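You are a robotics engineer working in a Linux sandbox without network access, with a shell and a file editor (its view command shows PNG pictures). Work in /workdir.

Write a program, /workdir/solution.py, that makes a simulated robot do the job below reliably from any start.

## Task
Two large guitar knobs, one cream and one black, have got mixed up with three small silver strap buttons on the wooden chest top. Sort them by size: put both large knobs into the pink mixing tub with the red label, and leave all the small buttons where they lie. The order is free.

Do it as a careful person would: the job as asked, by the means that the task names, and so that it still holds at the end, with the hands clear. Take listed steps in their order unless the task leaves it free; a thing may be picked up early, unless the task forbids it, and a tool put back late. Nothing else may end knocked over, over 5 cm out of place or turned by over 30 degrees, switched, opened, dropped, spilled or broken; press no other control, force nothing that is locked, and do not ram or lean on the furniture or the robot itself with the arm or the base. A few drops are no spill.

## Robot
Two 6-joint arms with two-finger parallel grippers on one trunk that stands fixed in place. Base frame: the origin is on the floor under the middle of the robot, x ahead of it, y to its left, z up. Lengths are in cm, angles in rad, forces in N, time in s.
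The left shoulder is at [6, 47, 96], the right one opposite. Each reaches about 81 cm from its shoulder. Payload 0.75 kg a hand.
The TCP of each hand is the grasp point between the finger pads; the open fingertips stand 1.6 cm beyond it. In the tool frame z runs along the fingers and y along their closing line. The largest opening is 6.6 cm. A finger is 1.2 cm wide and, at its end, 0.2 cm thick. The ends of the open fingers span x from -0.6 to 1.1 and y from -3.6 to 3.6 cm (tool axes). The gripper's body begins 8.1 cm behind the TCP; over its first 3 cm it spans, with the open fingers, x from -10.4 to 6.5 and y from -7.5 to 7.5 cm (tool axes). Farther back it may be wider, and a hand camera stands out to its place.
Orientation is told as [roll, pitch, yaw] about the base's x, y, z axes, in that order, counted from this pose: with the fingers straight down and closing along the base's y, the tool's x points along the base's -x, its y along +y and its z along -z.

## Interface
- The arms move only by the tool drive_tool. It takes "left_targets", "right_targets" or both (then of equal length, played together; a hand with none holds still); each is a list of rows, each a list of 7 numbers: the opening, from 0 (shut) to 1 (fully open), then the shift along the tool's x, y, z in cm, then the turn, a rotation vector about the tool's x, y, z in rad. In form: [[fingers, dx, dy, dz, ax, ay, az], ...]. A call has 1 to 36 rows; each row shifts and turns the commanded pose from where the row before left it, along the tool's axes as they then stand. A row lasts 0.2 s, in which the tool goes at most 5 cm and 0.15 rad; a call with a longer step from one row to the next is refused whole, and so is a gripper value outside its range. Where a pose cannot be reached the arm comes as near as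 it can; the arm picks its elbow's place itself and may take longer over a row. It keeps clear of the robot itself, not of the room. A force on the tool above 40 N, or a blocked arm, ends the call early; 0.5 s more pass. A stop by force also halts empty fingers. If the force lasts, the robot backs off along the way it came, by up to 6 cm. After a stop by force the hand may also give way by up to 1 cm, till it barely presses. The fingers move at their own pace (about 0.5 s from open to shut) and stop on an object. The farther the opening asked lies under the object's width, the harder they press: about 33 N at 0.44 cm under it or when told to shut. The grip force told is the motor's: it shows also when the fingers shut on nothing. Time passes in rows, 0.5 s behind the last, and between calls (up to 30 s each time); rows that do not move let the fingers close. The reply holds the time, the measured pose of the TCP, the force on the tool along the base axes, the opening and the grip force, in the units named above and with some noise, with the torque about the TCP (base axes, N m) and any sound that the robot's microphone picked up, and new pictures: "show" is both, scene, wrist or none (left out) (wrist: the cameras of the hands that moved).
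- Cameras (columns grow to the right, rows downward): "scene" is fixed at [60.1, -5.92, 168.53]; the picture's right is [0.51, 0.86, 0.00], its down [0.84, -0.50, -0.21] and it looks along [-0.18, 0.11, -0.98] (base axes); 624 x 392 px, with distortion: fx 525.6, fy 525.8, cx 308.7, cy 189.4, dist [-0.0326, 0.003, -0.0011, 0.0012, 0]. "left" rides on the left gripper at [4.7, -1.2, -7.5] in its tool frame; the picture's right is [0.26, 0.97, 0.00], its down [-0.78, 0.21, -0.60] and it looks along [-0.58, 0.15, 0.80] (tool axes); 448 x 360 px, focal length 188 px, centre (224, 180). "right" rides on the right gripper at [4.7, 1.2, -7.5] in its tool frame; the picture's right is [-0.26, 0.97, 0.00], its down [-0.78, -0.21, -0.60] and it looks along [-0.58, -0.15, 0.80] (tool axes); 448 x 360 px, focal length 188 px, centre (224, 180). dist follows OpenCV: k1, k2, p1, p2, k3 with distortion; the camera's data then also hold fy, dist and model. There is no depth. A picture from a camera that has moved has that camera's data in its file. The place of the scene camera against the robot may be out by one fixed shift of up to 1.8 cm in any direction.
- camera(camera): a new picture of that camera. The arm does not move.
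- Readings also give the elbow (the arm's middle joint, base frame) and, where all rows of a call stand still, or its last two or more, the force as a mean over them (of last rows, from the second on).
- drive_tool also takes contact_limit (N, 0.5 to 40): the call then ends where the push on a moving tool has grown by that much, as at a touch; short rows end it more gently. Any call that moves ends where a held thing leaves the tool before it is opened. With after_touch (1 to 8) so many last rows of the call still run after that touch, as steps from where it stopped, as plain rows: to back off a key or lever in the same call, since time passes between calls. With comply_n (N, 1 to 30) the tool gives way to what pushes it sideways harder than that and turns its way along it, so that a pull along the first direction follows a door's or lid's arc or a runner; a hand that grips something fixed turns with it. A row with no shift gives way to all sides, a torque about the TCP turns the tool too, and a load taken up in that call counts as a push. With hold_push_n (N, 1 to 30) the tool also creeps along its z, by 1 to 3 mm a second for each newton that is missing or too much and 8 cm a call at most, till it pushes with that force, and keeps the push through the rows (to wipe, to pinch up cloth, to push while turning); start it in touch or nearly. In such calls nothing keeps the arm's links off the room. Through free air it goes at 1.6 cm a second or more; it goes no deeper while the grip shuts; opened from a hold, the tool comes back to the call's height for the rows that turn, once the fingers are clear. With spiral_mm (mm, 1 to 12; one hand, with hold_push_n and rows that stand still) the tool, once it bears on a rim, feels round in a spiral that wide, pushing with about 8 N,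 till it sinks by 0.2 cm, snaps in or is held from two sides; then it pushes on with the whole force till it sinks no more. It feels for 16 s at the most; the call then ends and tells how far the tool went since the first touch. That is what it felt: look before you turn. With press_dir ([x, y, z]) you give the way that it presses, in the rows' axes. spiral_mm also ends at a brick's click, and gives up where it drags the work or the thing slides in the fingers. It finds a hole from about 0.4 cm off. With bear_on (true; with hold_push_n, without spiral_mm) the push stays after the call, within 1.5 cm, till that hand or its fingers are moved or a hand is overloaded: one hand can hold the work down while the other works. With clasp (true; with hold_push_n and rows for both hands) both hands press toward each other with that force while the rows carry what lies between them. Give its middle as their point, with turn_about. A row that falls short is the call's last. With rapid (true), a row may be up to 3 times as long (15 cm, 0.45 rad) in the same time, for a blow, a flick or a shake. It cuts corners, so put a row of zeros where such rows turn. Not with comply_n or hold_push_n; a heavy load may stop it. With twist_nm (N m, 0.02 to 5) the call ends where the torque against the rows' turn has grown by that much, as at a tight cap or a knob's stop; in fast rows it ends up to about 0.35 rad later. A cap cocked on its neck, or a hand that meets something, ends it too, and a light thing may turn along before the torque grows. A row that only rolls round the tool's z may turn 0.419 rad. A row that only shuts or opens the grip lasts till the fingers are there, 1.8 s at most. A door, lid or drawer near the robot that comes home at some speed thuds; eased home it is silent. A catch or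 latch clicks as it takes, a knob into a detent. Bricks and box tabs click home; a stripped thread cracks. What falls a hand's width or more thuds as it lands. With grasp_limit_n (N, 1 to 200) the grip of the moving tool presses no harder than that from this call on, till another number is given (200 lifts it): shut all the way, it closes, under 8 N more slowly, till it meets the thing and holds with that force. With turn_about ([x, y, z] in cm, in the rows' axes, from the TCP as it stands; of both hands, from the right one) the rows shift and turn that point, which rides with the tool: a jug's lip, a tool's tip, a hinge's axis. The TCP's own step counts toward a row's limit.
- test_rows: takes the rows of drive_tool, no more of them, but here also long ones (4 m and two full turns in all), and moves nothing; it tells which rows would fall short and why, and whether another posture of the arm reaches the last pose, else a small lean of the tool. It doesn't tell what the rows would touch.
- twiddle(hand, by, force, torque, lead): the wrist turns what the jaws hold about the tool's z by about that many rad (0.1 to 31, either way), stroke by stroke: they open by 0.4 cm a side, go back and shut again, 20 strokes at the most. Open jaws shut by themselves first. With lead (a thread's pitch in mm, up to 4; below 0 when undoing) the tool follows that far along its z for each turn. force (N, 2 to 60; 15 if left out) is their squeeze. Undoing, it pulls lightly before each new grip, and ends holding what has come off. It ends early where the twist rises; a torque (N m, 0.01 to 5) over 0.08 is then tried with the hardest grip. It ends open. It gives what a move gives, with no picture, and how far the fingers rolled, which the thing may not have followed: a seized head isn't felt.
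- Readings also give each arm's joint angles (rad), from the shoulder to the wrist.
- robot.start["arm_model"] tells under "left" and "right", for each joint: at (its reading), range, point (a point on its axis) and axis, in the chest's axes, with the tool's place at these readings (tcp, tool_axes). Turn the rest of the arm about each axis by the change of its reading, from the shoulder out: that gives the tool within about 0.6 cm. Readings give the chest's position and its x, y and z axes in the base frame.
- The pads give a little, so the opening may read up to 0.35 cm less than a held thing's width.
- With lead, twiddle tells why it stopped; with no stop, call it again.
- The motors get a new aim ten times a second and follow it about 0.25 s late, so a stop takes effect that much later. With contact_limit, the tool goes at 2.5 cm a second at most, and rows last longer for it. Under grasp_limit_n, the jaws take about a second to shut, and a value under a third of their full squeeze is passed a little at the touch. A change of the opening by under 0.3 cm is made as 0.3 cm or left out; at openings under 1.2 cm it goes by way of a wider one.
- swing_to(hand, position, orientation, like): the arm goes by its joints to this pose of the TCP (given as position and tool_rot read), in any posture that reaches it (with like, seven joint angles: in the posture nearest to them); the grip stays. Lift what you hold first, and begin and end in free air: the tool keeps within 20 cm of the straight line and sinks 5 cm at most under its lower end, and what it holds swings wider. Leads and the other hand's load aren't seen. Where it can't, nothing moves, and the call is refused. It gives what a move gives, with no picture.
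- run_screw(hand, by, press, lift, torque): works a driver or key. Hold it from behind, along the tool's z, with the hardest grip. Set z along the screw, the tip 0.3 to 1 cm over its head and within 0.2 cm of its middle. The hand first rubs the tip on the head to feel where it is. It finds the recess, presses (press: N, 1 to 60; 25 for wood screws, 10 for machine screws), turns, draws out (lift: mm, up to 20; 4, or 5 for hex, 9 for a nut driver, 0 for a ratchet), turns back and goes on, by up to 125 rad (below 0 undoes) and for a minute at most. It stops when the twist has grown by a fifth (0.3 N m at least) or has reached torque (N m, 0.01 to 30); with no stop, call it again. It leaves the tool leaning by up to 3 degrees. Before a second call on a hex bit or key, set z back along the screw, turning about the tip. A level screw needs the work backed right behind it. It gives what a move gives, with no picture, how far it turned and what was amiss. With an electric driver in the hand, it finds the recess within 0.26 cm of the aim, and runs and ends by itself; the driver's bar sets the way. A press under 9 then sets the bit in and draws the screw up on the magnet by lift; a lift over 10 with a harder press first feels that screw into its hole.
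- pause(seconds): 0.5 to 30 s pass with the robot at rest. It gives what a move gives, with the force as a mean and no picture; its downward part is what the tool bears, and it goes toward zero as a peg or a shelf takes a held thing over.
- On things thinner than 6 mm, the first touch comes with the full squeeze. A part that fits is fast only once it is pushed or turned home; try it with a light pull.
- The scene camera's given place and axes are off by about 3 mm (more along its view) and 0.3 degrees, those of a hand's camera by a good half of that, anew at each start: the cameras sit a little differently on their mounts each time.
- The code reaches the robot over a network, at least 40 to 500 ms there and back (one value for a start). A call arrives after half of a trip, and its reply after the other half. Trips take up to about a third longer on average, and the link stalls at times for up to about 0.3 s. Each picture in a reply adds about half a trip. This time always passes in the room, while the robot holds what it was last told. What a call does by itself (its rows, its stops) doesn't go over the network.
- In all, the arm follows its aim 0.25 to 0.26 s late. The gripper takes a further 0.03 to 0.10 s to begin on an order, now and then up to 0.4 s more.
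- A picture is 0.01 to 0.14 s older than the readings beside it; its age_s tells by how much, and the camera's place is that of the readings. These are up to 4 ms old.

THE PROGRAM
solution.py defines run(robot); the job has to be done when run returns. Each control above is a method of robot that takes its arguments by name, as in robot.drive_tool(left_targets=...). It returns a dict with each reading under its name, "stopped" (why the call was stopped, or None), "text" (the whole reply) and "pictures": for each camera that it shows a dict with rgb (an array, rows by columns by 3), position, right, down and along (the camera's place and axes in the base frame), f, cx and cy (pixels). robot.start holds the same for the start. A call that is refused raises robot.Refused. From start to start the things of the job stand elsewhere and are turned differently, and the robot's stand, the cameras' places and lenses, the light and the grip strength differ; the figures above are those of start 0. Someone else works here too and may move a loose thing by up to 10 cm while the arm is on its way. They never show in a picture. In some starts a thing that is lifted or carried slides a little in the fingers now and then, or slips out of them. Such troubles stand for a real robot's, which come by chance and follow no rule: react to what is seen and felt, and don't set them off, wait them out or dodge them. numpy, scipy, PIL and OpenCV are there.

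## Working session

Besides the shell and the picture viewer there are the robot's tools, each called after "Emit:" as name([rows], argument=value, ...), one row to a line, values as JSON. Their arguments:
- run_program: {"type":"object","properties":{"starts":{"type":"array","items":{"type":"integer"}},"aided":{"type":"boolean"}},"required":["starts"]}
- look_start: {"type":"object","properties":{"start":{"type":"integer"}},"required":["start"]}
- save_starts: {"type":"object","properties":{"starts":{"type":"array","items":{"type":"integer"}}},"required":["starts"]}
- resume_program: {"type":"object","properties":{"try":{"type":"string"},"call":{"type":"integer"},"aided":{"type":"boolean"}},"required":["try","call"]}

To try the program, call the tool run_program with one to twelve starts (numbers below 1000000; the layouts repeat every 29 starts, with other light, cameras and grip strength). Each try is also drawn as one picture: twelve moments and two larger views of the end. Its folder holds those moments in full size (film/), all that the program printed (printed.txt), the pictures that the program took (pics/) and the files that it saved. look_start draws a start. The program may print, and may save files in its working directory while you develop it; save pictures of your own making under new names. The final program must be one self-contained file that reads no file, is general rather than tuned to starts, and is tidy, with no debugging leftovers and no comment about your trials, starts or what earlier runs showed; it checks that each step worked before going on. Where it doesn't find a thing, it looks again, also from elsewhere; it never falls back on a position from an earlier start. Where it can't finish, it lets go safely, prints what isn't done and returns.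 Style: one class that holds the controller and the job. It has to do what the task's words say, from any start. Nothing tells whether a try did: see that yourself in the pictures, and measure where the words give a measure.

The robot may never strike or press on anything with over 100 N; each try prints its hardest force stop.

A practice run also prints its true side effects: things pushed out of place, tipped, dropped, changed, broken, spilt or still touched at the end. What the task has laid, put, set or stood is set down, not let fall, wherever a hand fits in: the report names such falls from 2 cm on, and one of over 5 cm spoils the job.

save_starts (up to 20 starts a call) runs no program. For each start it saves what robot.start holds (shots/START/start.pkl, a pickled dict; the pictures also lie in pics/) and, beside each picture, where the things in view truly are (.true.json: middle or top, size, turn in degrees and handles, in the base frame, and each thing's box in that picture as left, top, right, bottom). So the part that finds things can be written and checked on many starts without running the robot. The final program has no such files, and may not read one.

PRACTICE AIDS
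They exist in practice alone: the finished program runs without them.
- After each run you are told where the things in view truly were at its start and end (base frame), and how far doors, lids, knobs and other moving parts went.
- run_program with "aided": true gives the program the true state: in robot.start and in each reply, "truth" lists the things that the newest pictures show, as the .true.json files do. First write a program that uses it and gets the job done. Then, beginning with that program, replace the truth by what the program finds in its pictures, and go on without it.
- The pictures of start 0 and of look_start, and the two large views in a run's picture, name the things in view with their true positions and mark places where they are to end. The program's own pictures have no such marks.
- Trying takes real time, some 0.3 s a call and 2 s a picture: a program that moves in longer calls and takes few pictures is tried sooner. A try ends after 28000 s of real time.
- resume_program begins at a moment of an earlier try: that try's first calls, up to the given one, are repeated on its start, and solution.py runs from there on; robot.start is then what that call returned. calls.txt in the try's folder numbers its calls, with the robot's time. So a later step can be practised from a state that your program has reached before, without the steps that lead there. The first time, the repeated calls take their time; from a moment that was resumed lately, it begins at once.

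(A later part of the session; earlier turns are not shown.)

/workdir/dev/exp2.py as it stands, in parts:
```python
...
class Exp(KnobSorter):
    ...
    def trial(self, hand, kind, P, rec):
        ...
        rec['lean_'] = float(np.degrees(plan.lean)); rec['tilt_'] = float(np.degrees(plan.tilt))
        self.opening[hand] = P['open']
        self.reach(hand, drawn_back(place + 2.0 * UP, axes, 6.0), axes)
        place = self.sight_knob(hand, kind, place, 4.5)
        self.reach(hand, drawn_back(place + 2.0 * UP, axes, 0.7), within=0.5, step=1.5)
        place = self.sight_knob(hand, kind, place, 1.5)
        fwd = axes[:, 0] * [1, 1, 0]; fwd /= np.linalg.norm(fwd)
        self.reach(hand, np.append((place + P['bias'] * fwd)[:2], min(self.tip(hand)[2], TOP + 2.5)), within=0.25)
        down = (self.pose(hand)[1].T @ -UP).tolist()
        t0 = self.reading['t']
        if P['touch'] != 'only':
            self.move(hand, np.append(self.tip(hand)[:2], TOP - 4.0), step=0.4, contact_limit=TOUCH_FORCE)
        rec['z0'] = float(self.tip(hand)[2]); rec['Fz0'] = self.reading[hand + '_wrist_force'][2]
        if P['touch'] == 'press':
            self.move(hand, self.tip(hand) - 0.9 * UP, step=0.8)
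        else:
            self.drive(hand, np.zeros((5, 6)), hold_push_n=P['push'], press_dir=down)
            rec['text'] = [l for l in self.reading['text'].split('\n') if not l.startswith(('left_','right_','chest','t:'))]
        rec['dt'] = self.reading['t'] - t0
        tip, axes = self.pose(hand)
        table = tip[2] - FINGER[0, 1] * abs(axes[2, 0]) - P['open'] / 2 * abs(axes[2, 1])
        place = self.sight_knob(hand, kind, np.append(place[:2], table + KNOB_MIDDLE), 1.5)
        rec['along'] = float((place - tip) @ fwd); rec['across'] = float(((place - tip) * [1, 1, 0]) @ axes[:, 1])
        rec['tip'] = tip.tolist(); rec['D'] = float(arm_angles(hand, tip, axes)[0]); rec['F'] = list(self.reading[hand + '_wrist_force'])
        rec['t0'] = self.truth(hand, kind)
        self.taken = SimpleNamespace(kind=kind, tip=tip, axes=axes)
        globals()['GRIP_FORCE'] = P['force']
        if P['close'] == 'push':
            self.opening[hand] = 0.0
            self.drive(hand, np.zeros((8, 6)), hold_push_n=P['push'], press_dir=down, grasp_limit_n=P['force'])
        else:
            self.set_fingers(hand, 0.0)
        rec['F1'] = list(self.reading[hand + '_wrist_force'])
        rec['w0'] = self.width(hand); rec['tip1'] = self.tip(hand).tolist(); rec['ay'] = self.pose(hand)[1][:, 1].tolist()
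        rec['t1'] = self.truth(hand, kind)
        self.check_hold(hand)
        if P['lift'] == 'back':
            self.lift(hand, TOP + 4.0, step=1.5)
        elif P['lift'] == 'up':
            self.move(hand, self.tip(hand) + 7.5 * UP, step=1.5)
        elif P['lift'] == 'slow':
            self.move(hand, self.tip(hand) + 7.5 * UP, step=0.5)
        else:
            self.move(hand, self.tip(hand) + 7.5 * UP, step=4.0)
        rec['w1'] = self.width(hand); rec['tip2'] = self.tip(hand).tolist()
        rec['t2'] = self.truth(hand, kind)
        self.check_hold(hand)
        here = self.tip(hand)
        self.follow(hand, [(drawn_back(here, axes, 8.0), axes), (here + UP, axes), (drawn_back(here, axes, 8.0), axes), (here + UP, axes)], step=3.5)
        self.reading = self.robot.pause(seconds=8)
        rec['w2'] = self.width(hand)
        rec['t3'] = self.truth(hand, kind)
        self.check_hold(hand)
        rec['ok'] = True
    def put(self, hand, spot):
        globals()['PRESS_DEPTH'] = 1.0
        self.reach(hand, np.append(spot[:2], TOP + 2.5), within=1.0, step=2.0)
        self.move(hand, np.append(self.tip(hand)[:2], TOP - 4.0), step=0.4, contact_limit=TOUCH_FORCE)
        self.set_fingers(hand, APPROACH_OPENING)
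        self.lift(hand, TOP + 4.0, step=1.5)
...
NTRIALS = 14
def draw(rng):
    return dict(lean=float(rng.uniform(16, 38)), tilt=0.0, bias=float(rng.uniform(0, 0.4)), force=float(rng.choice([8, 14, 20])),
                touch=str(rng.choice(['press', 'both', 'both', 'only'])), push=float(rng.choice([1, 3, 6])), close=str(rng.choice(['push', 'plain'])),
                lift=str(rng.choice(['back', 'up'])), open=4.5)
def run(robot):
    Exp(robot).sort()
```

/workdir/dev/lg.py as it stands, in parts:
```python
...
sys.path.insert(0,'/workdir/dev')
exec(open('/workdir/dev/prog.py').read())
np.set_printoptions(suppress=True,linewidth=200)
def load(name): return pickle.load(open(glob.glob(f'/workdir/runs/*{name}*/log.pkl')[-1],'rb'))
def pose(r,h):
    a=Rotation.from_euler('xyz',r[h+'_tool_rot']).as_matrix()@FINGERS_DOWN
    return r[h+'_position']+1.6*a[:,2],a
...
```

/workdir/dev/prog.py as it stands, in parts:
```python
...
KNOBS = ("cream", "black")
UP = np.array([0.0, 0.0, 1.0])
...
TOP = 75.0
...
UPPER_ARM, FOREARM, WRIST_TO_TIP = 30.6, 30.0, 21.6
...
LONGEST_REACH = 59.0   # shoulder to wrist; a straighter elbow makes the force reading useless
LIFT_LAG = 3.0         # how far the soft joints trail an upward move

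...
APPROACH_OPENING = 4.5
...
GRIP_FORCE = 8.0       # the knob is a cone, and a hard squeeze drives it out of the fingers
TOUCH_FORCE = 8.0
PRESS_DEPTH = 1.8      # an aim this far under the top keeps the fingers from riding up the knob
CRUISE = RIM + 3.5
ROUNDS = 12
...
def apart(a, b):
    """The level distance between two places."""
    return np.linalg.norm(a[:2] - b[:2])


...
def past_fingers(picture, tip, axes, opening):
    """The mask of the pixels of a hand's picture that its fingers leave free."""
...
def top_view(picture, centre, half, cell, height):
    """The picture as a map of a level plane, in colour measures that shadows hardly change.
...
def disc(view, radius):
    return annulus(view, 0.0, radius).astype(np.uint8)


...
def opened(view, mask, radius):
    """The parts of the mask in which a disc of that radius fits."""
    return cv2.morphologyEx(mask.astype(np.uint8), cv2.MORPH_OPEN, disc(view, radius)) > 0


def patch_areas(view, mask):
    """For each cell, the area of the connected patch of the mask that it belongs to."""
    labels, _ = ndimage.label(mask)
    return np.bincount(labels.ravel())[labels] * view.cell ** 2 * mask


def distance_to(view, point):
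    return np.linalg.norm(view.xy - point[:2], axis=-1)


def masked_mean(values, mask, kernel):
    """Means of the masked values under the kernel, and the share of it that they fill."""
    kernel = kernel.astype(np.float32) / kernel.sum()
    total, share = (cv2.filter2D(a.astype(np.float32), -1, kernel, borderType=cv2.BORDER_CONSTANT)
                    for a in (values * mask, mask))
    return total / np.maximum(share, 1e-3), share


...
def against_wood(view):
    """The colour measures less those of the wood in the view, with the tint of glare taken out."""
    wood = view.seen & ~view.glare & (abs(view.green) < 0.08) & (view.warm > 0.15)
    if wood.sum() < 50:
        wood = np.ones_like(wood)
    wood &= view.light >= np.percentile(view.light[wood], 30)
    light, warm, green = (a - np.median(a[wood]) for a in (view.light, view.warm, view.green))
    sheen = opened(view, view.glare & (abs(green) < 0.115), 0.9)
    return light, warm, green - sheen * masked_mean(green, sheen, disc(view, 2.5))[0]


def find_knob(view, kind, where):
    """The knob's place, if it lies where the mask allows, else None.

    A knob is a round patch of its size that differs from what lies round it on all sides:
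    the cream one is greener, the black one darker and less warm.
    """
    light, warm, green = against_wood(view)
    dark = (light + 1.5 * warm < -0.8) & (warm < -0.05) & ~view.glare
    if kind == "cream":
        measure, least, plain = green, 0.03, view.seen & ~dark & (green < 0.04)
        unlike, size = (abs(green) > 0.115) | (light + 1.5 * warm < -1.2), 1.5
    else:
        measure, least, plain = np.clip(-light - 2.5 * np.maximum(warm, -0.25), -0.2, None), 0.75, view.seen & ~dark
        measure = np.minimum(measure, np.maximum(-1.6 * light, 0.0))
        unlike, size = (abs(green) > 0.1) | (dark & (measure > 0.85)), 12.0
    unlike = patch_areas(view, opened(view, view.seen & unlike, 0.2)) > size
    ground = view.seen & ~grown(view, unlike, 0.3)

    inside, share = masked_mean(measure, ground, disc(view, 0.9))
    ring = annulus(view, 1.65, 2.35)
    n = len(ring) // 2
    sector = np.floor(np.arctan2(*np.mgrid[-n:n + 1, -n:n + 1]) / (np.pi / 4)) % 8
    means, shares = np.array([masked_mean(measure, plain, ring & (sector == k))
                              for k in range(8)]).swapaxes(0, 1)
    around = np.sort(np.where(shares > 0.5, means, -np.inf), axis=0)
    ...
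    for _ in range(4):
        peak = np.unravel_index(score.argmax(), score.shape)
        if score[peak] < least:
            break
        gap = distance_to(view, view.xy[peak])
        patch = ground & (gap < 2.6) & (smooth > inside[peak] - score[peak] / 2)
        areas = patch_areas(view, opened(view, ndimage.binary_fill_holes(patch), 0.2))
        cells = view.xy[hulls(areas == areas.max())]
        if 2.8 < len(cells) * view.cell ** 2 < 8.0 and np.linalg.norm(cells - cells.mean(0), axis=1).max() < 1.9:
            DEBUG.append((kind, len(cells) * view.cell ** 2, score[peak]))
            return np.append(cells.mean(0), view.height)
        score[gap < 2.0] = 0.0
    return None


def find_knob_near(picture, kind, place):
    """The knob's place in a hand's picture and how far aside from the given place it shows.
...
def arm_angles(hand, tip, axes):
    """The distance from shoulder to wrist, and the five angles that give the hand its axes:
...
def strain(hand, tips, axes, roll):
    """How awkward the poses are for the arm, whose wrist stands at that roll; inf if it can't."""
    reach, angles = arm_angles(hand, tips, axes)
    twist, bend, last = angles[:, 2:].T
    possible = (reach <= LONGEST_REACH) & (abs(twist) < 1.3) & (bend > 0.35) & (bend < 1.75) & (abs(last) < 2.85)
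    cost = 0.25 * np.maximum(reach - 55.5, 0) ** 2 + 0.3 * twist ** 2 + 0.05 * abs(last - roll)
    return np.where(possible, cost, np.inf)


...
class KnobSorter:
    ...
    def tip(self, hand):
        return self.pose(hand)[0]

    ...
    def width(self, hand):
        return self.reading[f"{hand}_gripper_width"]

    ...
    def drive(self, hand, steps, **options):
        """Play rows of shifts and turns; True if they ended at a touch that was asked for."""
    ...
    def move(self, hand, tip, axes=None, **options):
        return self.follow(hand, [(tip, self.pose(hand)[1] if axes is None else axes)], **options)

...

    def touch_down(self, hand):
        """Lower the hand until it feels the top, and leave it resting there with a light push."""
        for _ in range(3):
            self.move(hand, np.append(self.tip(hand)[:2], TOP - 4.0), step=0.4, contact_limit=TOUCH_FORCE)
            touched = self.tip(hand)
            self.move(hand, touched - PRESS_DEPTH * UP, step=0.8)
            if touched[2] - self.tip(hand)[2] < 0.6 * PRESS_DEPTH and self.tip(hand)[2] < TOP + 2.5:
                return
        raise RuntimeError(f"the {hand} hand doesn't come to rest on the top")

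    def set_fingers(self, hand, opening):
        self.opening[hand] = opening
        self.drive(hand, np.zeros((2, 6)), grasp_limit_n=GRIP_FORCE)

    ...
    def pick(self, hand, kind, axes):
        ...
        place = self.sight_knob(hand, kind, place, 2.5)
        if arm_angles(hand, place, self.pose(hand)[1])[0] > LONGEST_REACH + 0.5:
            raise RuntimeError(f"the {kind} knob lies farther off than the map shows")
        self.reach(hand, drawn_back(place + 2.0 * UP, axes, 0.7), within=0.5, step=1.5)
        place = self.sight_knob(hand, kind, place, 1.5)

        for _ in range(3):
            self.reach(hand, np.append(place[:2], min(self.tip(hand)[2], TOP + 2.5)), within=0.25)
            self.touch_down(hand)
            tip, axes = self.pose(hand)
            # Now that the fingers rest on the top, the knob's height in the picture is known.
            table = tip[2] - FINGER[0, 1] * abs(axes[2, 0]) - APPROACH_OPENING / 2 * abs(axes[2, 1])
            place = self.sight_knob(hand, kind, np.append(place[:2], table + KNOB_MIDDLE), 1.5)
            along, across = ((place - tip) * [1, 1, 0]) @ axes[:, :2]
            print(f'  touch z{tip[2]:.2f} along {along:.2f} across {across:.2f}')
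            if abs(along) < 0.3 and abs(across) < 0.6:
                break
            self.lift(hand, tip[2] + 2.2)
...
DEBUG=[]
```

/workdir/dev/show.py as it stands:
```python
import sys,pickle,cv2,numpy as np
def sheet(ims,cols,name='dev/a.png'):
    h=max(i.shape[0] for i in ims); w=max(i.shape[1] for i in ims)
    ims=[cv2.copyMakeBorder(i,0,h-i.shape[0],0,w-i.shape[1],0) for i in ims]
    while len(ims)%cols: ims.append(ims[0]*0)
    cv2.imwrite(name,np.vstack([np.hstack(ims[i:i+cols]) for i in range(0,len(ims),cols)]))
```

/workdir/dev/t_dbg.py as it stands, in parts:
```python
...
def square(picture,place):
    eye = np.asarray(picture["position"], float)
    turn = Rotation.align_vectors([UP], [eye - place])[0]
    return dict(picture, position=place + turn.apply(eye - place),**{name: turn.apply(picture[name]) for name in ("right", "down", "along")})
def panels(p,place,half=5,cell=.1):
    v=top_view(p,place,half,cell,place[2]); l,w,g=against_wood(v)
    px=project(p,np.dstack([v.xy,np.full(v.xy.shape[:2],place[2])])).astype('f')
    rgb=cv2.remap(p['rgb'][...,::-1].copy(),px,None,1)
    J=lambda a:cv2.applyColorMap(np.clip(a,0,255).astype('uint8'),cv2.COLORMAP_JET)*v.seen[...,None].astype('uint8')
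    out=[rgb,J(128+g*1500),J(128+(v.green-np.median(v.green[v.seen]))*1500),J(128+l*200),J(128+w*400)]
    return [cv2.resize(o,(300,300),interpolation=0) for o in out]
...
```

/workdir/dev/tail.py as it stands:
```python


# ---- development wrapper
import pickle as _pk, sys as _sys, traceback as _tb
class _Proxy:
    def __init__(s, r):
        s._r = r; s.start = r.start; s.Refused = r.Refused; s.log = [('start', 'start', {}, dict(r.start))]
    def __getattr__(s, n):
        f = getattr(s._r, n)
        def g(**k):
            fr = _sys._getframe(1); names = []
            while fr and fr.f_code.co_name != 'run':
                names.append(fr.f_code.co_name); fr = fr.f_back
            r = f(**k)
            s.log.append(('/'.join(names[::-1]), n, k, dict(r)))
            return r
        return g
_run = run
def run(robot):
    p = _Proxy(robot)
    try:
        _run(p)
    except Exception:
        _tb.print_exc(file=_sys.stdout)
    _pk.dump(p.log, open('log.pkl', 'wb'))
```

```bash
cd /workdir; cat > dev/ex.py <<'EOF'
import json,glob,sys,numpy as np
for f in sorted(sum([glob.glob(f'/workdir/runs/{a}_*/recs.json') for a in sys.argv[1:]],[])):
    print(f.split('/')[-2])
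    for r in json.load(open(f)):
        g=lambda k,p=2: f"{r[k]:.{p}f}" if k in r else '-'
        t=lambda k: (f"{r[k][3]:.0f}" if r.get(k) else '-')
        e=r.get('err','').replace('stopped in ','').replace('hand','').replace('the held thing left the tool','LOST').replace("the knob isn't in",'EMPTY')[:24]
        if 'w0' not in r: print(r.get('hand','-')[0],r['kind'][0],e); continue
        print(r['hand'][0],r['kind'][0],'L'+g('lean_',0),'F'+g('force',0),r['touch'],g('push',0),r['close'],r['lift'],f"z {r['z0']-75:.1f} {r['tip'][2]-75:.1f} {r['tip1'][2]-75:.1f} Fz {r['F'][2]:.0f} {r['F1'][2]:.0f}",'a',g('along',1),g('across',1),'w',g('w0'),g('w1'),g('w2'),*(['t',t('t0'),t('t2'),t('t3')] if max(r[k][3] for k in('t0','t2','t3') if r.get(k))>9 else []),'OK' if r.get('ok') else e[:20])
EOF
python3 dev/ex.py 010; python3 -c "
import json
print([r.get('text') for r in json.load(open('runs/010_start16/recs.json'))][:4],[round(r.get('dt',0),1) for r in json.load(open('runs/010_start16/recs.json'))])"
```

```text
010_start12
r c L37 F8 only 6 push up z 2.5 0.9 0.9 Fz 6 11 a -0.4 -0.0 w 1.83 - - 'row 6 (right ): LOS
l b L24 F8 only 1 plain up z 2.4 2.0 2.0 Fz 5 4 a -0.2 -0.2 w 0.00 - - "EMPTY the left ")
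l c L-46 F14 only 1 push up z 2.5 1.6 1.0 Fz 7 11 a 2.6 -0.2 w 0.00 - - "EMPTY the left ")
l b L21 F8 both 6 plain back z 0.7 0.5 0.4 Fz 7 6 a -0.2 -0.2 w 2.29 2.26 2.26 OK
l c r("'NoneType' object has
l b L21 F14 both 1 push back z 0.4 0.5 0.5 Fz 5 8 a -0.2 -0.2 w 2.23 2.03 - 'row 4 (left ): LOST
l c r("'NoneType' object has
l b L20 F8 both 1 push up z 0.5 0.5 0.5 Fz 4 8 a -0.3 0.2 w 2.20 2.20 - 'row 9 (left ): LOST
l c r("'NoneType' object has
l b L25 F20 both 3 plain back z 0.5 0.5 0.5 Fz 13 9 a -0.5 0.0 w 1.42 1.42 1.39 t 110 91 91 OK
l c r("'NoneType' object has
l b L34 F8 both 1 plain back z 1.1 1.1 1.1 Fz 2 1 a -0.5 -0.1 w 2.38 2.38 2.38 t 110 109 111 OK
l c r("'NoneType' object has
l b L19 F8 only 6 push back z 2.6 1.2 1.1 Fz 4 11 a -0.3 -0.3 w 2.09 2.09 2.00 t 110 109 110 OK
010_start16
r c L37 F20 press 1 plain back z 1.0 1.0 0.9 Fz -1 2 a -0.4 -0.0 w 2.03 1.99 1.99 OK
l b L33 F14 only 6 plain back z 2.6 0.9 0.8 Fz 4 6 a -0.3 -0.1 w 2.17 2.17 2.17 OK
r c L36 F8 both 6 push up z 0.7 0.7 0.5 Fz 3 5 a -0.6 0.2 w 2.42 2.42 2.42 OK
l b L31 F14 both 3 plain up z 0.5 0.5 0.5 Fz 10 9 a -0.6 -0.2 w 2.31 2.31 2.31 OK
l c L28 F8 both 3 push back z 0.2 0.2 0.2 Fz 10 10 a -0.7 0.1 w 1.89 1.71 1.61 OK
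l b L31 F8 both 6 push back z 0.6 0.5 0.5 Fz 14 12 a -0.5 -0.3 w 2.42 2.42 2.42 OK
r c L37 F8 only 1 plain back z 2.4 1.9 1.8 Fz 5 4 a -0.5 0.3 w 0.00 - - "EMPTY the right ")
l b L19 F8 only 1 plain up z 2.6 2.3 2.0 Fz 6 4 a 0.1 -0.4 w 0.00 - - "EMPTY the left ")
r c L34 F20 press 3 plain back z 0.4 0.4 0.5 Fz 6 6 a -0.6 0.2 w 1.82 1.78 1.78 OK
l b L28 F20 both 6 push up z 0.5 0.4 0.4 Fz 15 11 a -0.3 -0.3 w 2.45 2.45 2.45 OK
l c L32 F14 only 1 plain up z 2.4 1.9 1.9 Fz 5 5 a -0.5 -0.0 w 0.00 - - "EMPTY the left ")
l b L31 F20 both 1 push back z 2.0 2.0 2.0 Fz 1 6 a -0.5 -0.2 w 0.00 - - "EMPTY the left ")
r c L29 F8 only 6 plain back z 1.3 0.7 0.4 Fz 1 1 a -0.2 -0.5 w 2.38 2.38 2.38 OK
l b L26 F20 both 6 push up z 0.4 0.4 0.4 Fz 16 11 a -0.5 -0.2 w 2.31 2.31 2.31 OK
010_start2
r c L29 F20 both 3 push back z 0.1 0.2 0.1 Fz 10 10 a -0.2 0.1 w 2.33 2.33 - 'row 11 (right ): LO
l b L30 F8 press 1 push back z 0.8 0.8 0.9 Fz 5 7 a -0.4 -0.1 w 1.81 - - 'row 5 (left ): LOST
r c L26 F20 press 6 plain up z 0.0 0.1 0.1 Fz 7 5 a -0.3 0.1 w 2.41 2.41 2.41 OK
l b L19 F8 both 3 push back z 0.1 0.1 0.2 Fz 11 9 a -0.2 0.1 w 2.44 2.41 2.41 OK
l c L23 F8 press 6 plain back z 0.2 0.2 0.2 Fz 7 4 a -0.2 -0.0 w 2.44 2.44 - 'row 4 (left ): LOST
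l b L20 F8 both 1 push back z 0.2 0.2 0.2 Fz 5 8 a -0.5 -0.0 w 2.26 2.26 2.26 OK
r c L23 F20 press 3 plain back z 0.9 1.0 1.0 Fz 4 3 a 0.0 -0.0 w 1.66 1.66 - 'row 5 (right ): LOS
l b L20 F8 both 6 plain back z 1.3 1.4 1.1 Fz 4 4 a -0.5 0.1 w 1.55 1.55 - 'row 6 (left ): LOST
r c L24 F8 press 6 push up z 0.1 0.1 0.1 Fz 7 12 a -0.3 0.1 w 2.41 2.41 2.37 OK
l b L19 F20 press 3 push up z 0.2 0.2 0.2 Fz 9 9 a -0.2 0.1 w 2.41 2.37 - 'row 12 (left ): LOS
l c "the left  doesn't see t
l b L19 F14 both 1 plain up z 0.2 0.2 0.3 Fz 4 2 a -0.5 0.1 w 2.26 2.26 2.26 t 180 177 178 OK
r c L27 F20 only 3 plain up z 2.5 1.1 1.1 Fz 5 4 a -0.3 0.1 w 1.59 - - 'row 5 (right ): LOS
l b L18 F20 both 1 push up z 0.2 0.2 0.2 Fz 3 8 a -0.6 0.1 w 2.18 2.15 2.15 t 180 177 178 OK
010_start23
r c L21 F14 only 6 plain up z 2.3 0.8 0.9 Fz 5 5 a -0.3 0.1 w 1.62 - - 'row 6 (right ): LOS
l b L18 F8 press 1 plain back z 0.2 0.2 0.2 Fz 7 5 a -0.4 -0.1 w 1.35 - - 'row 4 (left ): LOST
r c L24 F8 press 6 push up z -0.0 0.0 -0.1 Fz 4 11 a 0.0 0.3 w 2.35 2.35 2.35 OK
l b L33 F20 only 6 plain back z 2.4 0.9 1.0 Fz 5 5 a -0.3 -0.0 w 1.75 1.75 1.75 OK
l c L34 F14 only 3 plain up z 2.6 1.1 1.2 Fz 6 5 a -0.1 -0.1 w 1.80 1.80 1.80 OK
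l b L31 F20 both 6 push back z 0.3 0.3 0.2 Fz 13 12 a -0.5 -0.1 w 1.82 1.80 1.77 OK
r c L27 F14 both 3 push back z 0.1 0.1 0.1 Fz 7 9 a -0.4 0.2 w 2.25 2.25 2.25 OK
l b L19 F8 only 6 plain up z 2.5 1.0 1.0 Fz 4 4 a 0.1 -0.2 w 1.80 1.80 1.80 OK
r c 'row 2 (right ): LOST; t
l b L30 F14 both 3 push back z 0.3 0.3 0.2 Fz 13 11 a -0.7 -0.1 w 1.73 1.73 1.70 OK
l c L20 F8 both 1 push up z 0.5 0.5 0.6 Fz 1 6 a 0.0 -0.2 w 2.12 2.12 2.12 OK
l b L31 F8 press 1 plain back z 0.3 0.3 0.2 Fz 8 6 a -0.5 0.0 w 2.20 - - 'row 4 (left ): LOST
r c L31 F8 only 6 push up z 2.5 1.1 1.0 Fz 6 11 a -0.3 0.2 w 1.70 1.73 1.70 OK
l b L19 F8 press 3 push up z 0.2 0.2 0.2 Fz 9 7 a -0.3 -0.2 w 2.25 2.25 2.25 OK
010_start5
r c L29 F8 only 1 push up z 2.5 1.7 1.8 Fz 5 9 a -0.2 0.3 w 0.00 - - "EMPTY the right ")
l b L18 F20 both 3 push up z 0.3 0.2 0.3 Fz 11 8 a -0.5 0.5 w 2.22 2.22 2.18 OK
r c L35 F14 only 3 push back z 2.8 1.0 1.0 Fz 6 8 a -0.5 0.1 w 2.18 2.18 2.18 OK
l b L27 F20 press 3 push back z 0.4 0.4 0.4 Fz 9 8 a -0.5 0.2 w 2.26 2.26 2.26 OK
l c L21 F14 both 3 push back z 1.7 1.5 1.0 Fz 4 8 a -0.4 -0.0 w 1.91 1.91 1.91 OK
l b L27 F14 both 3 plain up z 0.4 0.4 0.4 Fz 12 7 a -0.7 0.1 w 1.91 - - 'row 4 (left ): LOST
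r c L26 F8 press 6 push up z 0.6 0.6 0.7 Fz 1 11 a -0.0 0.1 w 2.15 2.15 2.15 OK
l b L23 F14 both 1 plain back z 0.3 0.3 0.4 Fz 5 3 a -0.6 0.1 w 2.26 2.18 2.18 OK
r c L21 F8 both 3 push back z 1.8 1.5 1.4 Fz 4 8 a 0.1 0.0 w 1.64 1.64 - 'row 4 (right ): LOS
l b L19 F14 both 6 push back z 0.3 0.3 0.3 Fz 14 9 a -0.6 0.0 w 2.22 2.22 2.22 OK
l c "the left  doesn't see t
l b L30 F14 both 1 plain up z -0.0 -0.1 -0.0 Fz 2 3 a 0.0 -0.1 w 2.22 - - 'row 5 (left ): LOST
r c "the right  doesn't see 
l b L25 F20 only 1 push back z 2.7 2.3 1.6 Fz 5 4 a -0.0 -0.3 w 0.00 - - "EMPTY the left ")
[None, ["left joints allow a turn about the tool's z of: [2.094, -3.84]"], ['right hand out of reach, approached as far as the arm can: row 5 (row 5: joint 2 at its end (1 is at the shoulder); short by 0.0 cm and 0.0 rad)', "right joints allow a turn about the tool's z of: [0.349, -0.873]"], ["left joints allow a turn about the tool's z of: [2.094, -3.84]"]] [3.0, 1.8, 4.3, 4.2, 4.2, 4.2, 1.9, 1.8, 4.0, 4.4, 1.8, 3.5, 1.6, 4.3]
```

```bash
cd /workdir; cat > dev/t_near.py <<'EOF'
import sys;sys.path.insert(0,'/workdir/dev')
from lg import *
import os
# builds / extends a data set of hand pictures with truth
out=[]
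for d in sorted(sum([glob.glob(f'/workdir/runs/{a}_*/log.pkl') for a in sys.argv[1:]],[])):
    name=d.split('/')[-2]; L=pickle.load(open(d,'rb'))
    for i,(who,n,k,r) in enumerate(L):
        if n=='camera' and k['camera']!='scene' and 'truth' in r and L[i-1][1]=='pause':
            h=k['camera']; p=dict(r['pictures'][h]); tip,ax=pose(L[i-1][3],h); w=L[i-1][3][h+'_gripper_width']
            T={t['name'].split()[0]:(np.array(t['centre']),t.get('tilt',0)) for t in r['truth'] if t['name'] in('cream volume knob','black volume knob','stained mixing tub')}
            out.append(dict(name=name,i=i,who=who,p=p,tip=tip,ax=ax,w=w,T=T))
    pickle.dump([o for o in out if o['name']==name],open(f'/workdir/data/{name}.pkl','wb'))
print(len(out))
EOF
mv dev/t_near.py dev/mkdata.py; mkdir -p data; python3 dev/mkdata.py 007 008 010
cat > dev/t_near.py <<'EOF'
import sys;sys.path.insert(0,'/workdir/dev')
from lg import *
from multiprocessing import Pool
def cases(f):
    res=[]
    for o in pickle.load(open(f,'rb')):
        if 'sight_knob' not in o['who']: continue
        p=o['p']; p['free']=past_fingers(p,o['tip'],o['ax'],o['w'])
        for kind in KNOBS:
            if kind not in o['T']: continue
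            c,tilt=o['T'][kind]; c=np.append(c[:2],75.45) if c[2]<76.1 and apart(c,o['T'].get('stained',[c*0])[0])>3 else None
            if c is None: continue
            loc=(c-o['tip'])@o['ax']
            if np.hypot(loc[0],loc[1])>4.5: continue
            DEBUG.clear(); fnd,a=find_knob_near(p,kind,c)
            res.append((o['name'],o['i'],kind,o['tip'][2],tilt,None if fnd is None else (fnd-c)[:2],DEBUG[-1][1:] if DEBUG else None))
    return res
if __name__=='__main__':
    fs=sorted(sum([glob.glob(f'/workdir/data/{a}*.pkl') for a in sys.argv[1:] or ['']],[]))
    R=sum(Pool(8).map(cases,fs),[])
    for kind in KNOBS:
        r=[x for x in R if x[2]==kind]; ok=[x for x in r if x[5] is not None]
        print(kind,len(ok),'of',len(r),'area',np.percentile([x[6][0] for x in ok],[0,5,50,95,100]).round(1),'score',np.percentile([x[6][1] for x in ok],[0,5,50]).round(3))
        print('  miss',[(x[0],x[1],round(float(x[3]-75),1)) for x in r if x[5] is None])
        print('  off',[(x[0],x[1],round(float(x[3]-75),1),x[5].round(1).tolist()) for x in ok if np.linalg.norm(x[5])>0.9+0.06*(x[3]-75)])
EOF
nproc; python3 dev/t_near.py; python3 dev/lg.py 010_start12 | grep -E "truth|picture" | awk '{$2="";$3="";print}' | uniq -f1 | cut -c1-100 | head -14
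```

```text
305
2
cream 95 of 98 area [3.9 4.4 4.8 5.5 7.3] score [0.035 0.048 0.057]
  miss [('010_start2', 252, 0.2), ('010_start5', 262, 0.2), ('010_start5', 294, 3.3)]
  off [('010_start5', 15, 1.7, [-0.5, 0.9]), ('010_start5', 52, 8.0, [-0.3, 1.4]), ('010_start5', 56, 2.3, [-0.5, 1.3]), ('010_start5', 61, 1.0, [-0.6, 1.3]), ('010_start5', 161, 0.6, [-0.4, 1.0]), ('010_start5', 291, 8.1, [-0.2, 1.7])]
black 150 of 150 area [2.9 4.1 4.7 5.7 6.6] score [1.041 1.296 1.558]
  miss []
  off [('010_start16', 40, 0.9, [0.6, -0.8]), ('010_start16', 92, 0.5, [0.6, -0.8]), ('010_start16', 147, 0.5, [0.6, -0.8]), ('010_start16', 280, 2.0, [0.7, -0.7])]
3   cream[53. 0. 75.7] stain[57.3 -9.8 80.8] black[55.3 16.6 75.7]
18   cream[53.3 0.3 75.7] stain[57.3 -9.8 80.8] black[55.3 16.6 75.7]
24   cream[59.6 -3. 75.7] stain[57.3 -9.8 80.8] black[55.3 16.6 75.7]
55   cream[60.4 -4.6 75.7] stain[57.3 -9.8 80.8] black[55.3 16.6 75.7]
73   cream[60.4 -4.6 75.7] stain[57.3 -9.8 80.8] black[55.4 16.3 75.8]
75   cream[60.4 -4.6 75.7] stain[57.3 -9.8 80.8] black[54. 16.2 79.9]
78   cream[60.4 -4.6 75.7] stain[57.3 -9.8 80.8] black[54. 15.7 83.4]
85   cream[60.4 -4.6 75.7] stain[57.3 -9.8 80.8] black[54.7 16.5 75.7]
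101   cream[60.4 -4.6 75.7] stain[57.3 -9.8 80.8] black[54.9 16.2 75.8]
103   cream[60.4 -4.6 75.7] stain[57.3 -9.8 80.8] black[53.3 16. 79.5]
109   cream[60.4 -4.6 75.7] stain[57.3 -9.8 80.8] black[42.4 11.2 75.7]
125   cream[60.4 -4.6 75.7] stain[57.3 -9.8 80.8] black[42.7 11.4 75.7]
127   cream[60.4 -4.6 75.7] stain[57.3 -9.8 80.8] black[42.1 12. 80.7]
133   cream[60.4 -4.6 75.7] stain[57.3 -9.8 80.8] black[44.4 13.6 76. ]
```

```bash
cd /workdir; cat > dev/t_pan.py <<'EOF'
from t_dbg import *
ims=[]
for a in sys.argv[1:]:
    name,i,kind=a.split(':')
    o=[o for o in pickle.load(open(glob.glob(f'/workdir/data/{name}.pkl')[0],'rb')) if o['i']==int(i)][0]
    p=o['p']; p['free']=past_fingers(p,o['tip'],o['ax'],o['w']); c=np.append(o['T'][kind][0][:2],75.45)
    ims+=[cv2.resize(x,(220,220)) for x in panels(square(p,c),c)]
sheet(ims,5)
EOF
python3 dev/t_pan.py 010_start2:252:cream 010_start5:262:cream 010_start5:294:cream
```

```text
(no output)
```

View /workdir/dev/a.png

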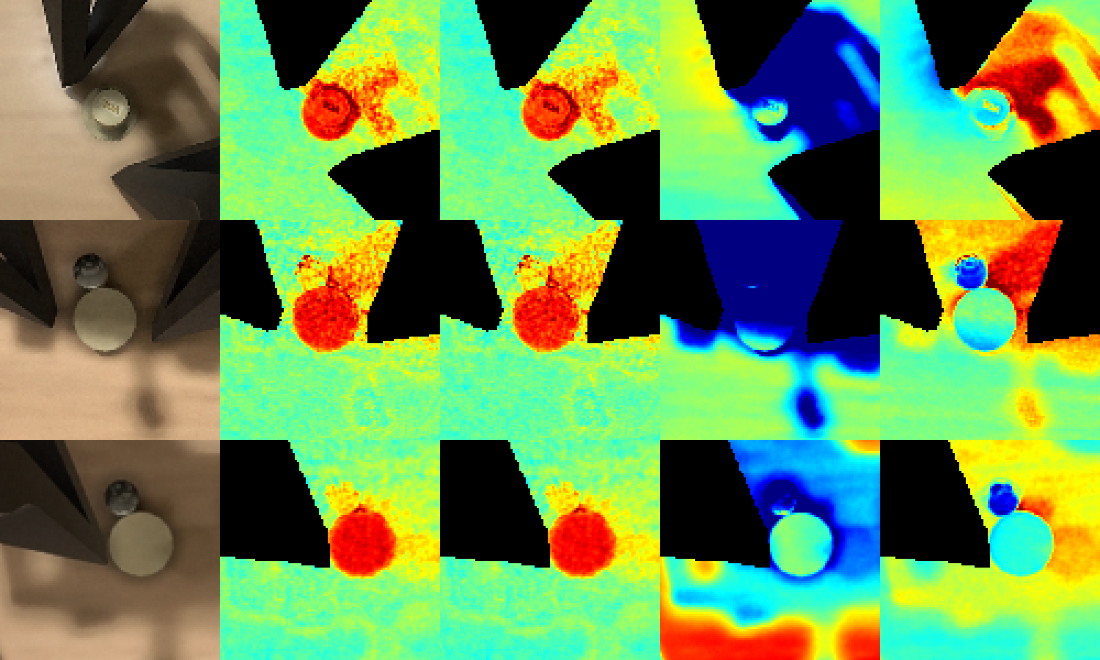

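```bash
cd /workdir; cat > dev/t_tmp.py <<'EOF'
from t_dbg import *
for f in sorted(glob.glob('data/*.pkl')):
    S=[];K=[]
    for o in pickle.load(open(f,'rb')):
        if 'sight_knob' not in o['who'] or o['tip'][2]>79: continue
        p=o['p']; p['free']=past_fingers(p,o['tip'],o['ax'],o['w']); c=np.append(o['tip'][:2],75.45)
        v=top_view(square(p,c),c,5,.2,c[2]); l,w,g=against_wood(v)
        m=v.seen&(distance_to(v,c)>2.5)&(l<-0.6)&(w>-0.05)&(abs(g)<0.09)
        S.append(np.c_[l[m],w[m],g[m]])
        if 'cream' in o['T'] and apart(o['T']['cream'][0],c)<1.5:
            k,_=find_knob_near(p,'cream',c)
            if k is not None:
                m=distance_to(v,k)<0.9; K.append([l[m].mean(),w[m].mean(),g[m].mean()])
    S=np.vstack(S); K=np.array(K).reshape(-1,3)
    print(f,len(S),[ (round(a,2),round(float(np.median(S[(S[:,1]>a)&(S[:,1]<a+.1),2])),3)) for a in (0,.1,.2,.3) if ((S[:,1]>a)&(S[:,1]<a+.1)).sum()>20])
    if len(K): print('   knob warm',np.percentile(K[:,1],[0,50,100]).round(2),'green',np.percentile(K[:,2],[0,50,100]).round(3))
EOF
python3 dev/t_tmp.py
```

```text
data/007_start0.pkl 1360 [(0, -0.003), (0.1, 0.006), (0.2, 0.024)]
   knob warm [0.01 0.06 0.09] green [0.063 0.07  0.073]
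data/008_start0.pkl 2225 [(0, -0.026), (0.1, 0.004), (0.2, 0.022)]
data/010_start12.pkl 3491 [(0, -0.001), (0.1, 0.007), (0.2, 0.021)]
   knob warm [-0.04 -0.03 -0.02] green [0.054 0.058 0.061]
data/010_start16.pkl 3604 [(0, 0.005), (0.1, 0.012), (0.2, 0.032)]
   knob warm [-0.1  -0.03  0.05] green [0.061 0.063 0.067]
data/010_start2.pkl 4860 [(0, 0.002), (0.1, 0.01), (0.2, 0.02), (0.3, 0.038)]
   knob warm [-0.09 -0.04  0.08] green [0.06  0.064 0.073]
data/010_start23.pkl 5470 [(0, 0.005), (0.1, 0.017), (0.2, 0.034)]
   knob warm [-0.11 -0.05  0.  ] green [0.056 0.067 0.072]
data/010_start5.pkl 4597 [(0, 0.003), (0.1, 0.011), (0.2, 0.026), (0.3, 0.037)]
   knob warm [-0.12 -0.07  0.01] green [0.059 0.064 0.067]
```

```bash
cd /workdir; python3 - <<'EOF'
s=open('dev/prog.py').read()
s=s.replace('''    """The colour measures less those of the wood in the view, with the tint of glare taken out."""''','''    """The colour measures less those of the wood in the view, without the tints of glare and shade."""''')
s=s.replace('''    return light, warm, green - sheen * masked_mean(green, sheen, disc(view, 2.5))[0]
''','''    green -= sheen * masked_mean(green, sheen, disc(view, 2.5))[0]
    return light, warm, green - 0.14 * np.clip(warm - 0.05, 0.0, 0.35) * (light < -0.2)
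''')
s=s.replace("if 2.8 < len(cells) * view.cell ** 2 < 8.0 and np.linalg.norm(cells - cells.mean(0), axis=1).max() < 1.9:","if 2.6 < len(cells) * view.cell ** 2 < 9.0 and np.linalg.norm(cells - cells.mean(0), axis=1).max() < 2.0:")
open('dev/prog.py','w').write(s)
EOF
python3 dev/t_near.py | grep -v off;  python3 dev/t_scene.py dev/prog.py | tail -12 | cut -c1-170; python3 -c "
import pickle
s=pickle.load(open('shots/0/start.pkl','rb'))
print([j['range'] for j in s['arm_model']['right']['joints']] if 'joints' in s['arm_model']['right'] else s['arm_model']['right'])"; python3 dev/lg.py 010_start16 | grep -i "joint" | cut -c1-330 | head -5
```

```text
cream 98 of 98 area [4.2 4.4 4.8 5.4 7.7] score [0.045 0.052 0.062]
  miss []
black 150 of 150 area [2.9 4.1 4.7 5.7 6.6] score [1.041 1.296 1.558]
  miss []
20 0.42  cream [0.3 1.2] black [0.3 1.2] tub [-0.01 -0.27] FALSE cream [49.7 39.7 75.4] [7.76  0.042]
24 0.33  cream [-0.4  0.2] black [-0.5  0.1] tub [0.12 0.1 ] FALSE cream [53.  29.3 75.4] [3.2   0.038]
25 0.44  cream [1.8 0.9] black [1.9 1. ] tub [-0.08 -0.35] FALSE black [ 30.3 -30.3  75.4] [5.44  0.869]
26 0.44  cream [-0.8 -0.5] black [-0.9 -0.5] tub [0.12 0.05] FALSE cream [33.5 24.6 75.4] [5.64  0.034] FALSE black [ 64.3 -11.7  75.4] [6.    0.789]
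28 0.45  cream [1.  0.9] black [0.9 0.9] tub [-0.12 -0.06] FALSE cream [50.6 44.6 75.4] [7.28  0.041] FALSE black [ 65.8 -15.7  75.4] [5.32 0.81]
33 0.42  cream [0.2 0.2] black [0.1 0.3] tub [ 0.17 -0.15] FALSE cream [58.8 25.3 75.4] [6.84  0.035]
37 0.41  cream [ 0.  -1.3] black [ 0.  -1.2] tub [ 0.14 -0.2 ] FALSE cream [49.3 22.7 75.4] [5.    0.046]
38 0.45  cream [0.8 0.3] black [0.8 0.3] tub [-0.04 -0.05] FALSE cream [50.1 43.7 75.4] [7.8   0.049]
39 0.43  cream [1.1 0.7] black [1.1 0.9] tub [-0.01 -0.4 ] FALSE cream [48.3 19.5 75.4] [4.88  0.048] FALSE black [67.9 -5.2 75.4] [4.84  0.861]
40 [[3.08  0.04  3.96  1.385]
 [5.1   0.054 4.52  1.528]
 [5.56  0.066 4.88  1.72 ]]
{'at': [1.04842, 0.25447, 0.0, 1.08647, 0.00035, 1.81235, 1.0465], 'range': [[-3.05433, 3.05433], [-1.81514, 1.22173], [0.0, 0.0], [0.03491, 3.10669], [-3.05433, 3.05433], [-1.8326, 2.19911], [-3.05433, 3.05433]], 'point': [[6.0, -47.0, -4.81], [6.0, -47.0, 0.0], [6.0, -47.0, 0.0], [12.64, -35.46, 27.53], [22.36, -18.58, 32.09], [27.21, -10.14, 34.37], [27.15, -10.25, 23.9]], 'axis': [[0.0, 0.0, 1.0], [-0.8667, 0.4989, 0.0], [0.0, 0.0, 0.0], [-0.8667, 0.4989, 0.0], [0.4857, 0.8439, 0.2279], [-0.8667, 0.4988, 0.0003], [-0.0061, -0.0099, -0.9999]], 'slides': [False, False, False, False, False, False, False], 'tcp': [27.1, -10.34, 14.4], 'tool_axes': [[-1.0, -0.0013, 0.0053], [-0.0013, 1.0, -0.0099], [-0.0053, -0.0099, -0.9999]]}
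64 124.2 trial r 5 cmd [0. 0. 0.] tip [52.18  3.27 75.71] D59.4 [-0.59  0.97 -2.01] F [1 2 3] w 4.48 0.1 right hand out of reach, approached as far as the arm can: row 5 (row 5: joint 2 at its end (1 is at the shoulder); short by 0.0 cm and 0.0 rad)
68 132.5 trial r 8 cmd [0. 0. 0.] tip [52.16  3.42 75.48] D59.3 [-0.61  0.95 -1.99] F [ 8 15  5] w 2.42 7.2 right hand out of reach, approached as far as the arm can: row 2 (row 2: joint 2 at its end (1 is at the shoulder); short by 0.0 cm and 0.0 rad)
291 550.8 trial/reach/follow r 5 cmd [ 4.1  2.1 -4.8] tip [50.63  3.42 78.51] D60.2 [-0.42  1.17 -2.17] F [-16 -22   2] w 4.44 0.0 right hand out of reach, approached as far as the arm can: row 5 (row 5: joint 2 at its end (1 is at the shoulder); short by 0.4 cm and 0.0 rad)
294 553.7 trial/reach/follow r 1 cmd [ 0.7 -0.2 -1. ] tip [51.05  3.35 78.46] D60.2 [-0.42  1.16 -2.18] F [3 4 4] w 4.44 0.0 right hand out of reach, approached as far as the arm can: row 1 (row 1: joint 2 at its end (1 is at the shoulder); short by 0.7 cm and 0.0 rad)
296 555.7 trial/reach/follow r 1 cmd [ 0.2  0.3 -0. ] tip [51.24  2.85 76.75] D60.0 [-0.43  1.11 -2.17] F [ 7 11  2] w 4.44 0.1 right hand out of reach, approached as far as the arm can: row 1 (row 1: joint 2 at its end (1 is at the shoulder); short by 0.5 cm and 0.0 rad)
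```

```bash
cd /workdir; python3 - <<'EOF'
s=open('dev/prog.py').read()
s=s.replace(''', without the tints of glare and shade."""''',''', with the tint of glare taken out."""''')
s=s.replace('''    green -= sheen * masked_mean(green, sheen, disc(view, 2.5))[0]
    return light, warm, green - 0.14 * np.clip(warm - 0.05, 0.0, 0.35) * (light < -0.2)
''','''    return light, warm, green - sheen * masked_mean(green, sheen, disc(view, 2.5))[0]
''')
old=s[s.index('    if kind == "cream":\n        measure'):s.index('    unlike = patch_areas(view, opened(view, view.seen & unlike')]
new='''    if kind == "cream":
        measure = green - 0.14 * np.clip(warm - 0.05, 0.0, 0.35) * (light < -0.2)
        least, plain = 0.03, view.seen & ~dark & (measure < 0.04)
        unlike, size = (abs(green) > 0.115) | (light + 1.5 * warm < -1.2), 1.5
    else:
        measure = np.minimum(-light - 2.5 * np.maximum(warm, -0.25), -1.6 * light).clip(-0.2)
        least, plain = 0.8, view.seen & ~dark
        unlike, size = (abs(green) > 0.1) | (dark & (measure > 0.85)), 12.0
'''
s=s.replace(old,new)
s=s.replace('''    the cream one is greener, the black one darker and less warm.
''','''    the cream one is greener, the black one darker and less warm. Deep shade is dark and a
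    little green as well, but it is warmer than the lit wood.
''')
open('dev/prog.py','w').write(s)
EOF
python3 dev/t_near.py | grep -v off;  python3 dev/t_scene.py dev/prog.py | tail -14 | cut -c1-170
cat > dev/jumps.py <<'EOF'
import sys;sys.path.insert(0,'/workdir/dev')
from lg import *
for d in sorted(sum([glob.glob(f'/workdir/runs/{a}_*/log.pkl') for a in sys.argv[1:]],[])):
    L=pickle.load(open(d,'rb')); last={}; gripped=False; out=[]
    for i,(who,n,k,r) in enumerate(L):
        if n=='drive_tool' and list(k.values())[0][0][0]==0: gripped=i
        if n in('camera','start'):
            for t in r.get('truth',[]):
                if not any(x in t['name'] for x in('cream vol','black vol','mixing','strap')) or 'strap' in t['name']: continue
                c=np.array(t['centre']); nm=t['name'][:5]
                if nm in last and apart(c,last[nm][0])>2 and c[2]<82:
                    was=gripped and gripped>last[nm][1]
                    lost=any('left the tool' in (x[3].get('stopped') or '') for x in L[last[nm][1]:i])
                    if not was or lost: out.append(f"{i}{' LOST' if lost else ''} {nm} {last[nm][0].round(0)}->{c[:2].round(0)} {apart(c,last[nm][0]):.0f}")
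                last[nm]=c,i
    print(d.split('/')[-2],'; '.join(out))
EOF
python3 dev/jumps.py 005 006 007 008 010
```

```text
cream 98 of 98 area [4.2 4.4 4.8 5.4 7.7] score [0.045 0.052 0.062]
  miss []
black 150 of 150 area [2.9 4.  4.7 5.7 6.6] score [1.041 1.296 1.558]
  miss []
11 0.43  cream [-0.7  0.3] black [-0.8  0.4] tub [ 0.25 -0.14] FALSE black [ 63.9 -16.6  75.4] [7.32  0.853]
17 0.43  cream [-0.7  0.8] black [-0.7  0.8] tub [0.08 0.05] FALSE cream [48.5 45.2 75.4] [4.    0.031]
25 0.43  cream [1.8 0.9] black [1.9 1. ] tub [-0.08 -0.35] FALSE black [ 30.3 -30.3  75.4] [5.44  0.869]
26 0.41  cream [-0.8 -0.5] black [-0.9 -0.5] tub [0.12 0.05] FALSE cream [33.5 24.6 75.4] [5.64  0.034]
28 0.40  cream [1.  0.9] black [0.9 0.9] tub [-0.12 -0.06] FALSE cream [31.2 41.3 75.4] [4.88 0.03] FALSE black [ 65.8 -15.7  75.4] [5.32 0.81]
31 0.41  cream [-0.8 -0.5] black [-0.7 -0.6] tub [-0.09 -0.15] FALSE black [66.3 -1.5 75.4] [5.28  0.952]
37 0.43  cream [ 0.  -1.3] black [ 0.  -1.2] tub [ 0.14 -0.2 ] FALSE cream [27.6  1.2 75.4] [5.76  0.037]
39 0.44  cream [1.1 0.7] black [1.1 0.9] tub [-0.01 -0.4 ] FALSE black [67.9 -5.2 75.4] [4.84  0.861]
40 [[4.32  0.04  3.96  1.385]
 [5.1   0.054 4.52  1.532]
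 [5.56  0.066 4.88  1.72 ]]Traceback (most recent call last):
  File "/workdir/dev/jumps.py", line 5, in <module>
    for i,(who,n,k,r) in enumerate(L):
          ^^^^^^^^^^^
ValueError: not enough values to unpack (expected 4, got 3)
```

```bash
cd /workdir; python3 dev/jumps.py 007 008 010
```

```text
007_start0 14 cream [46. -0. 76.]->[54.  4.] 8; 98 LOST black [39.  8. 76.]->[54. -0.] 18
008_start0 
010_start12 24 LOST cream [53.  0. 76.]->[60. -3.] 7; 109 LOST black [53. 16. 80.]->[42. 11.] 12; 133 LOST black [42. 12. 81.]->[44. 14.] 3
010_start16 
010_start2 26 LOST cream [47. -1. 79.]->[44. -4.] 5; 170 LOST cream [46. -0. 79.]->[42. -1.] 3; 192 LOST black [54.  9. 79.]->[52. 13.] 4; 240 LOST black [51. 13. 80.]->[54. 17.] 5
010_start23 44 LOST black [49. 10. 76.]->[48. 13.] 3
010_start5 224 LOST cream [50.  1. 78.]->[49. -1.] 2
```

```bash
cd /workdir; python3 - <<'EOF'
s=open('dev/prog.py').read()
old=s[s.index('    def touch_down(self, hand):'):s.index('    def set_fingers(self')]
new='''    def bear_down(self, hand, rows, **options):
        """For so many rows, let the hand sink straight down until it bears lightly on something."""
        down = self.pose(hand)[1].T @ -UP
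        self.rising[hand] = False
        self.drive(hand, np.zeros((rows, 6)), hold_push_n=TOUCH_FORCE, press_dir=down.tolist(), **options)

    def touch_down(self, hand):
        """Lower the hand until it rests on the top."""
        self.bear_down(hand, 12)
        for _ in range(4):
            height = self.tip(hand)[2]
            self.bear_down(hand, 5)
            if abs(self.tip(hand)[2] - height) < 0.1 and height < TOP + 1.4:
                return
        raise RuntimeError(f"the {hand} hand doesn't come to rest on the top")

'''
s=s.replace(old,new)
s=s.replace('''TOUCH_FORCE = 8.0
PRESS_DEPTH = 1.8      # an aim this far under the top keeps the fingers from riding up the knob
''','''TOUCH_FORCE = 4.0      # keeps the fingertips on the top, so that they don't ride up the knob
''')
s=s.replace('''    possible = (reach <= LONGEST_REACH) & (abs(twist) < 1.3) & (bend > 0.35) & (bend < 1.75) & (abs(last) < 2.85)
''','''    upper_arm = 2 * np.arccos(np.minimum(reach / (UPPER_ARM + FOREARM), 1)) - angles[:, 1]
    possible = ((reach <= LONGEST_REACH) & (upper_arm > LOWEST_UPPER_ARM) & (abs(twist) < 1.3)
                & (bend > 0.35) & (bend < 1.75) & (abs(last) < 2.85))
''')
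s=s.replace('''LIFT_LAG = 3.0 ''','''LOWEST_UPPER_ARM = 0.17   # its least slope, where the shoulder joint ends
LIFT_LAG = 3.0 ''')
open('dev/prog.py','w').write(s)

s=open('dev/exp2.py').read()
a=s.index("        down = (self.pose"); b=s.index("        rec['dt']")
s=s[:a]+'''        t0 = self.reading['t']
        globals()['TOUCH_FORCE'] = P['push']
        self.touch_down(hand)
        rec['z0'] = float(self.tip(hand)[2])
'''+s[b:]
a=s.index("        if P['close'] == 'push':"); b=s.index("        rec['F1']")
s=s[:a]+'''        self.opening[hand] = 0.0
        self.bear_down(hand, 8, grasp_limit_n=P['force'])
        rec['wa'] = self.width(hand)
        globals()['GRIP_FORCE'] = P['carry']
        self.set_fingers(hand, 0.0)
        rec['g'] = self.reading[hand + '_gripper_force']
'''+s[b:]
s=s.replace("""        globals()['PRESS_DEPTH'] = 1.0
""","").replace("""        self.move(hand, np.append(self.tip(hand)[:2], TOP - 4.0), step=0.4, contact_limit=TOUCH_FORCE)
        self.set_fingers(hand, APPROACH_OPENING)""","""        self.touch_down(hand)
        self.set_fingers(hand, APPROACH_OPENING)""")
a=s.index("def draw(rng):"); b=s.index("def run(robot):")
s=s[:a]+'''def draw(rng):
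    return dict(lean=float(rng.uniform(16, 38) if rng.random() < 0.75 else rng.uniform(-48, -20)), tilt=0.0, bias=float(rng.uniform(-0.1, 0.15)), force=float(rng.choice([8, 12])),
                carry=float(rng.choice([2.5, 5, 10])), touch='', push=float(rng.choice([3, 5])), close='', lift='back', open=4.5)
'''+s[b:]
s=s.replace("self.reading = self.robot.pause(seconds=8)","self.reading = self.robot.pause(seconds=4)")
open('dev/exp3.py','w').write(s)
EOF
python3 - <<'EOF'
import sys;sys.path.insert(0,'/workdir/dev')
from lg import *
L=load('010_start16')
for i in (64,68,291,296,30):
    if L[i][1]=='camera': continue
    r=L[i][3]; t,ax=pose(r,'right'); D,a=arm_angles('right',t,ax); print(2*np.arccos(min(D/60.6,1))-a[1], np.pi/2-0.196-r['right_joint angles'][1])
EOF
cat dev/prog.py dev/exp3.py dev/tail.py > solution.py; python3 -c "import ast;ast.parse(open('/workdir/solution.py').read())"
```

```text
0.14445792348026615 0.14279632679489662
0.14857941062711638 0.14979632679489652
0.1398541885190282 0.1357963267948965
0.13673945489525546 0.1337963267948965
```

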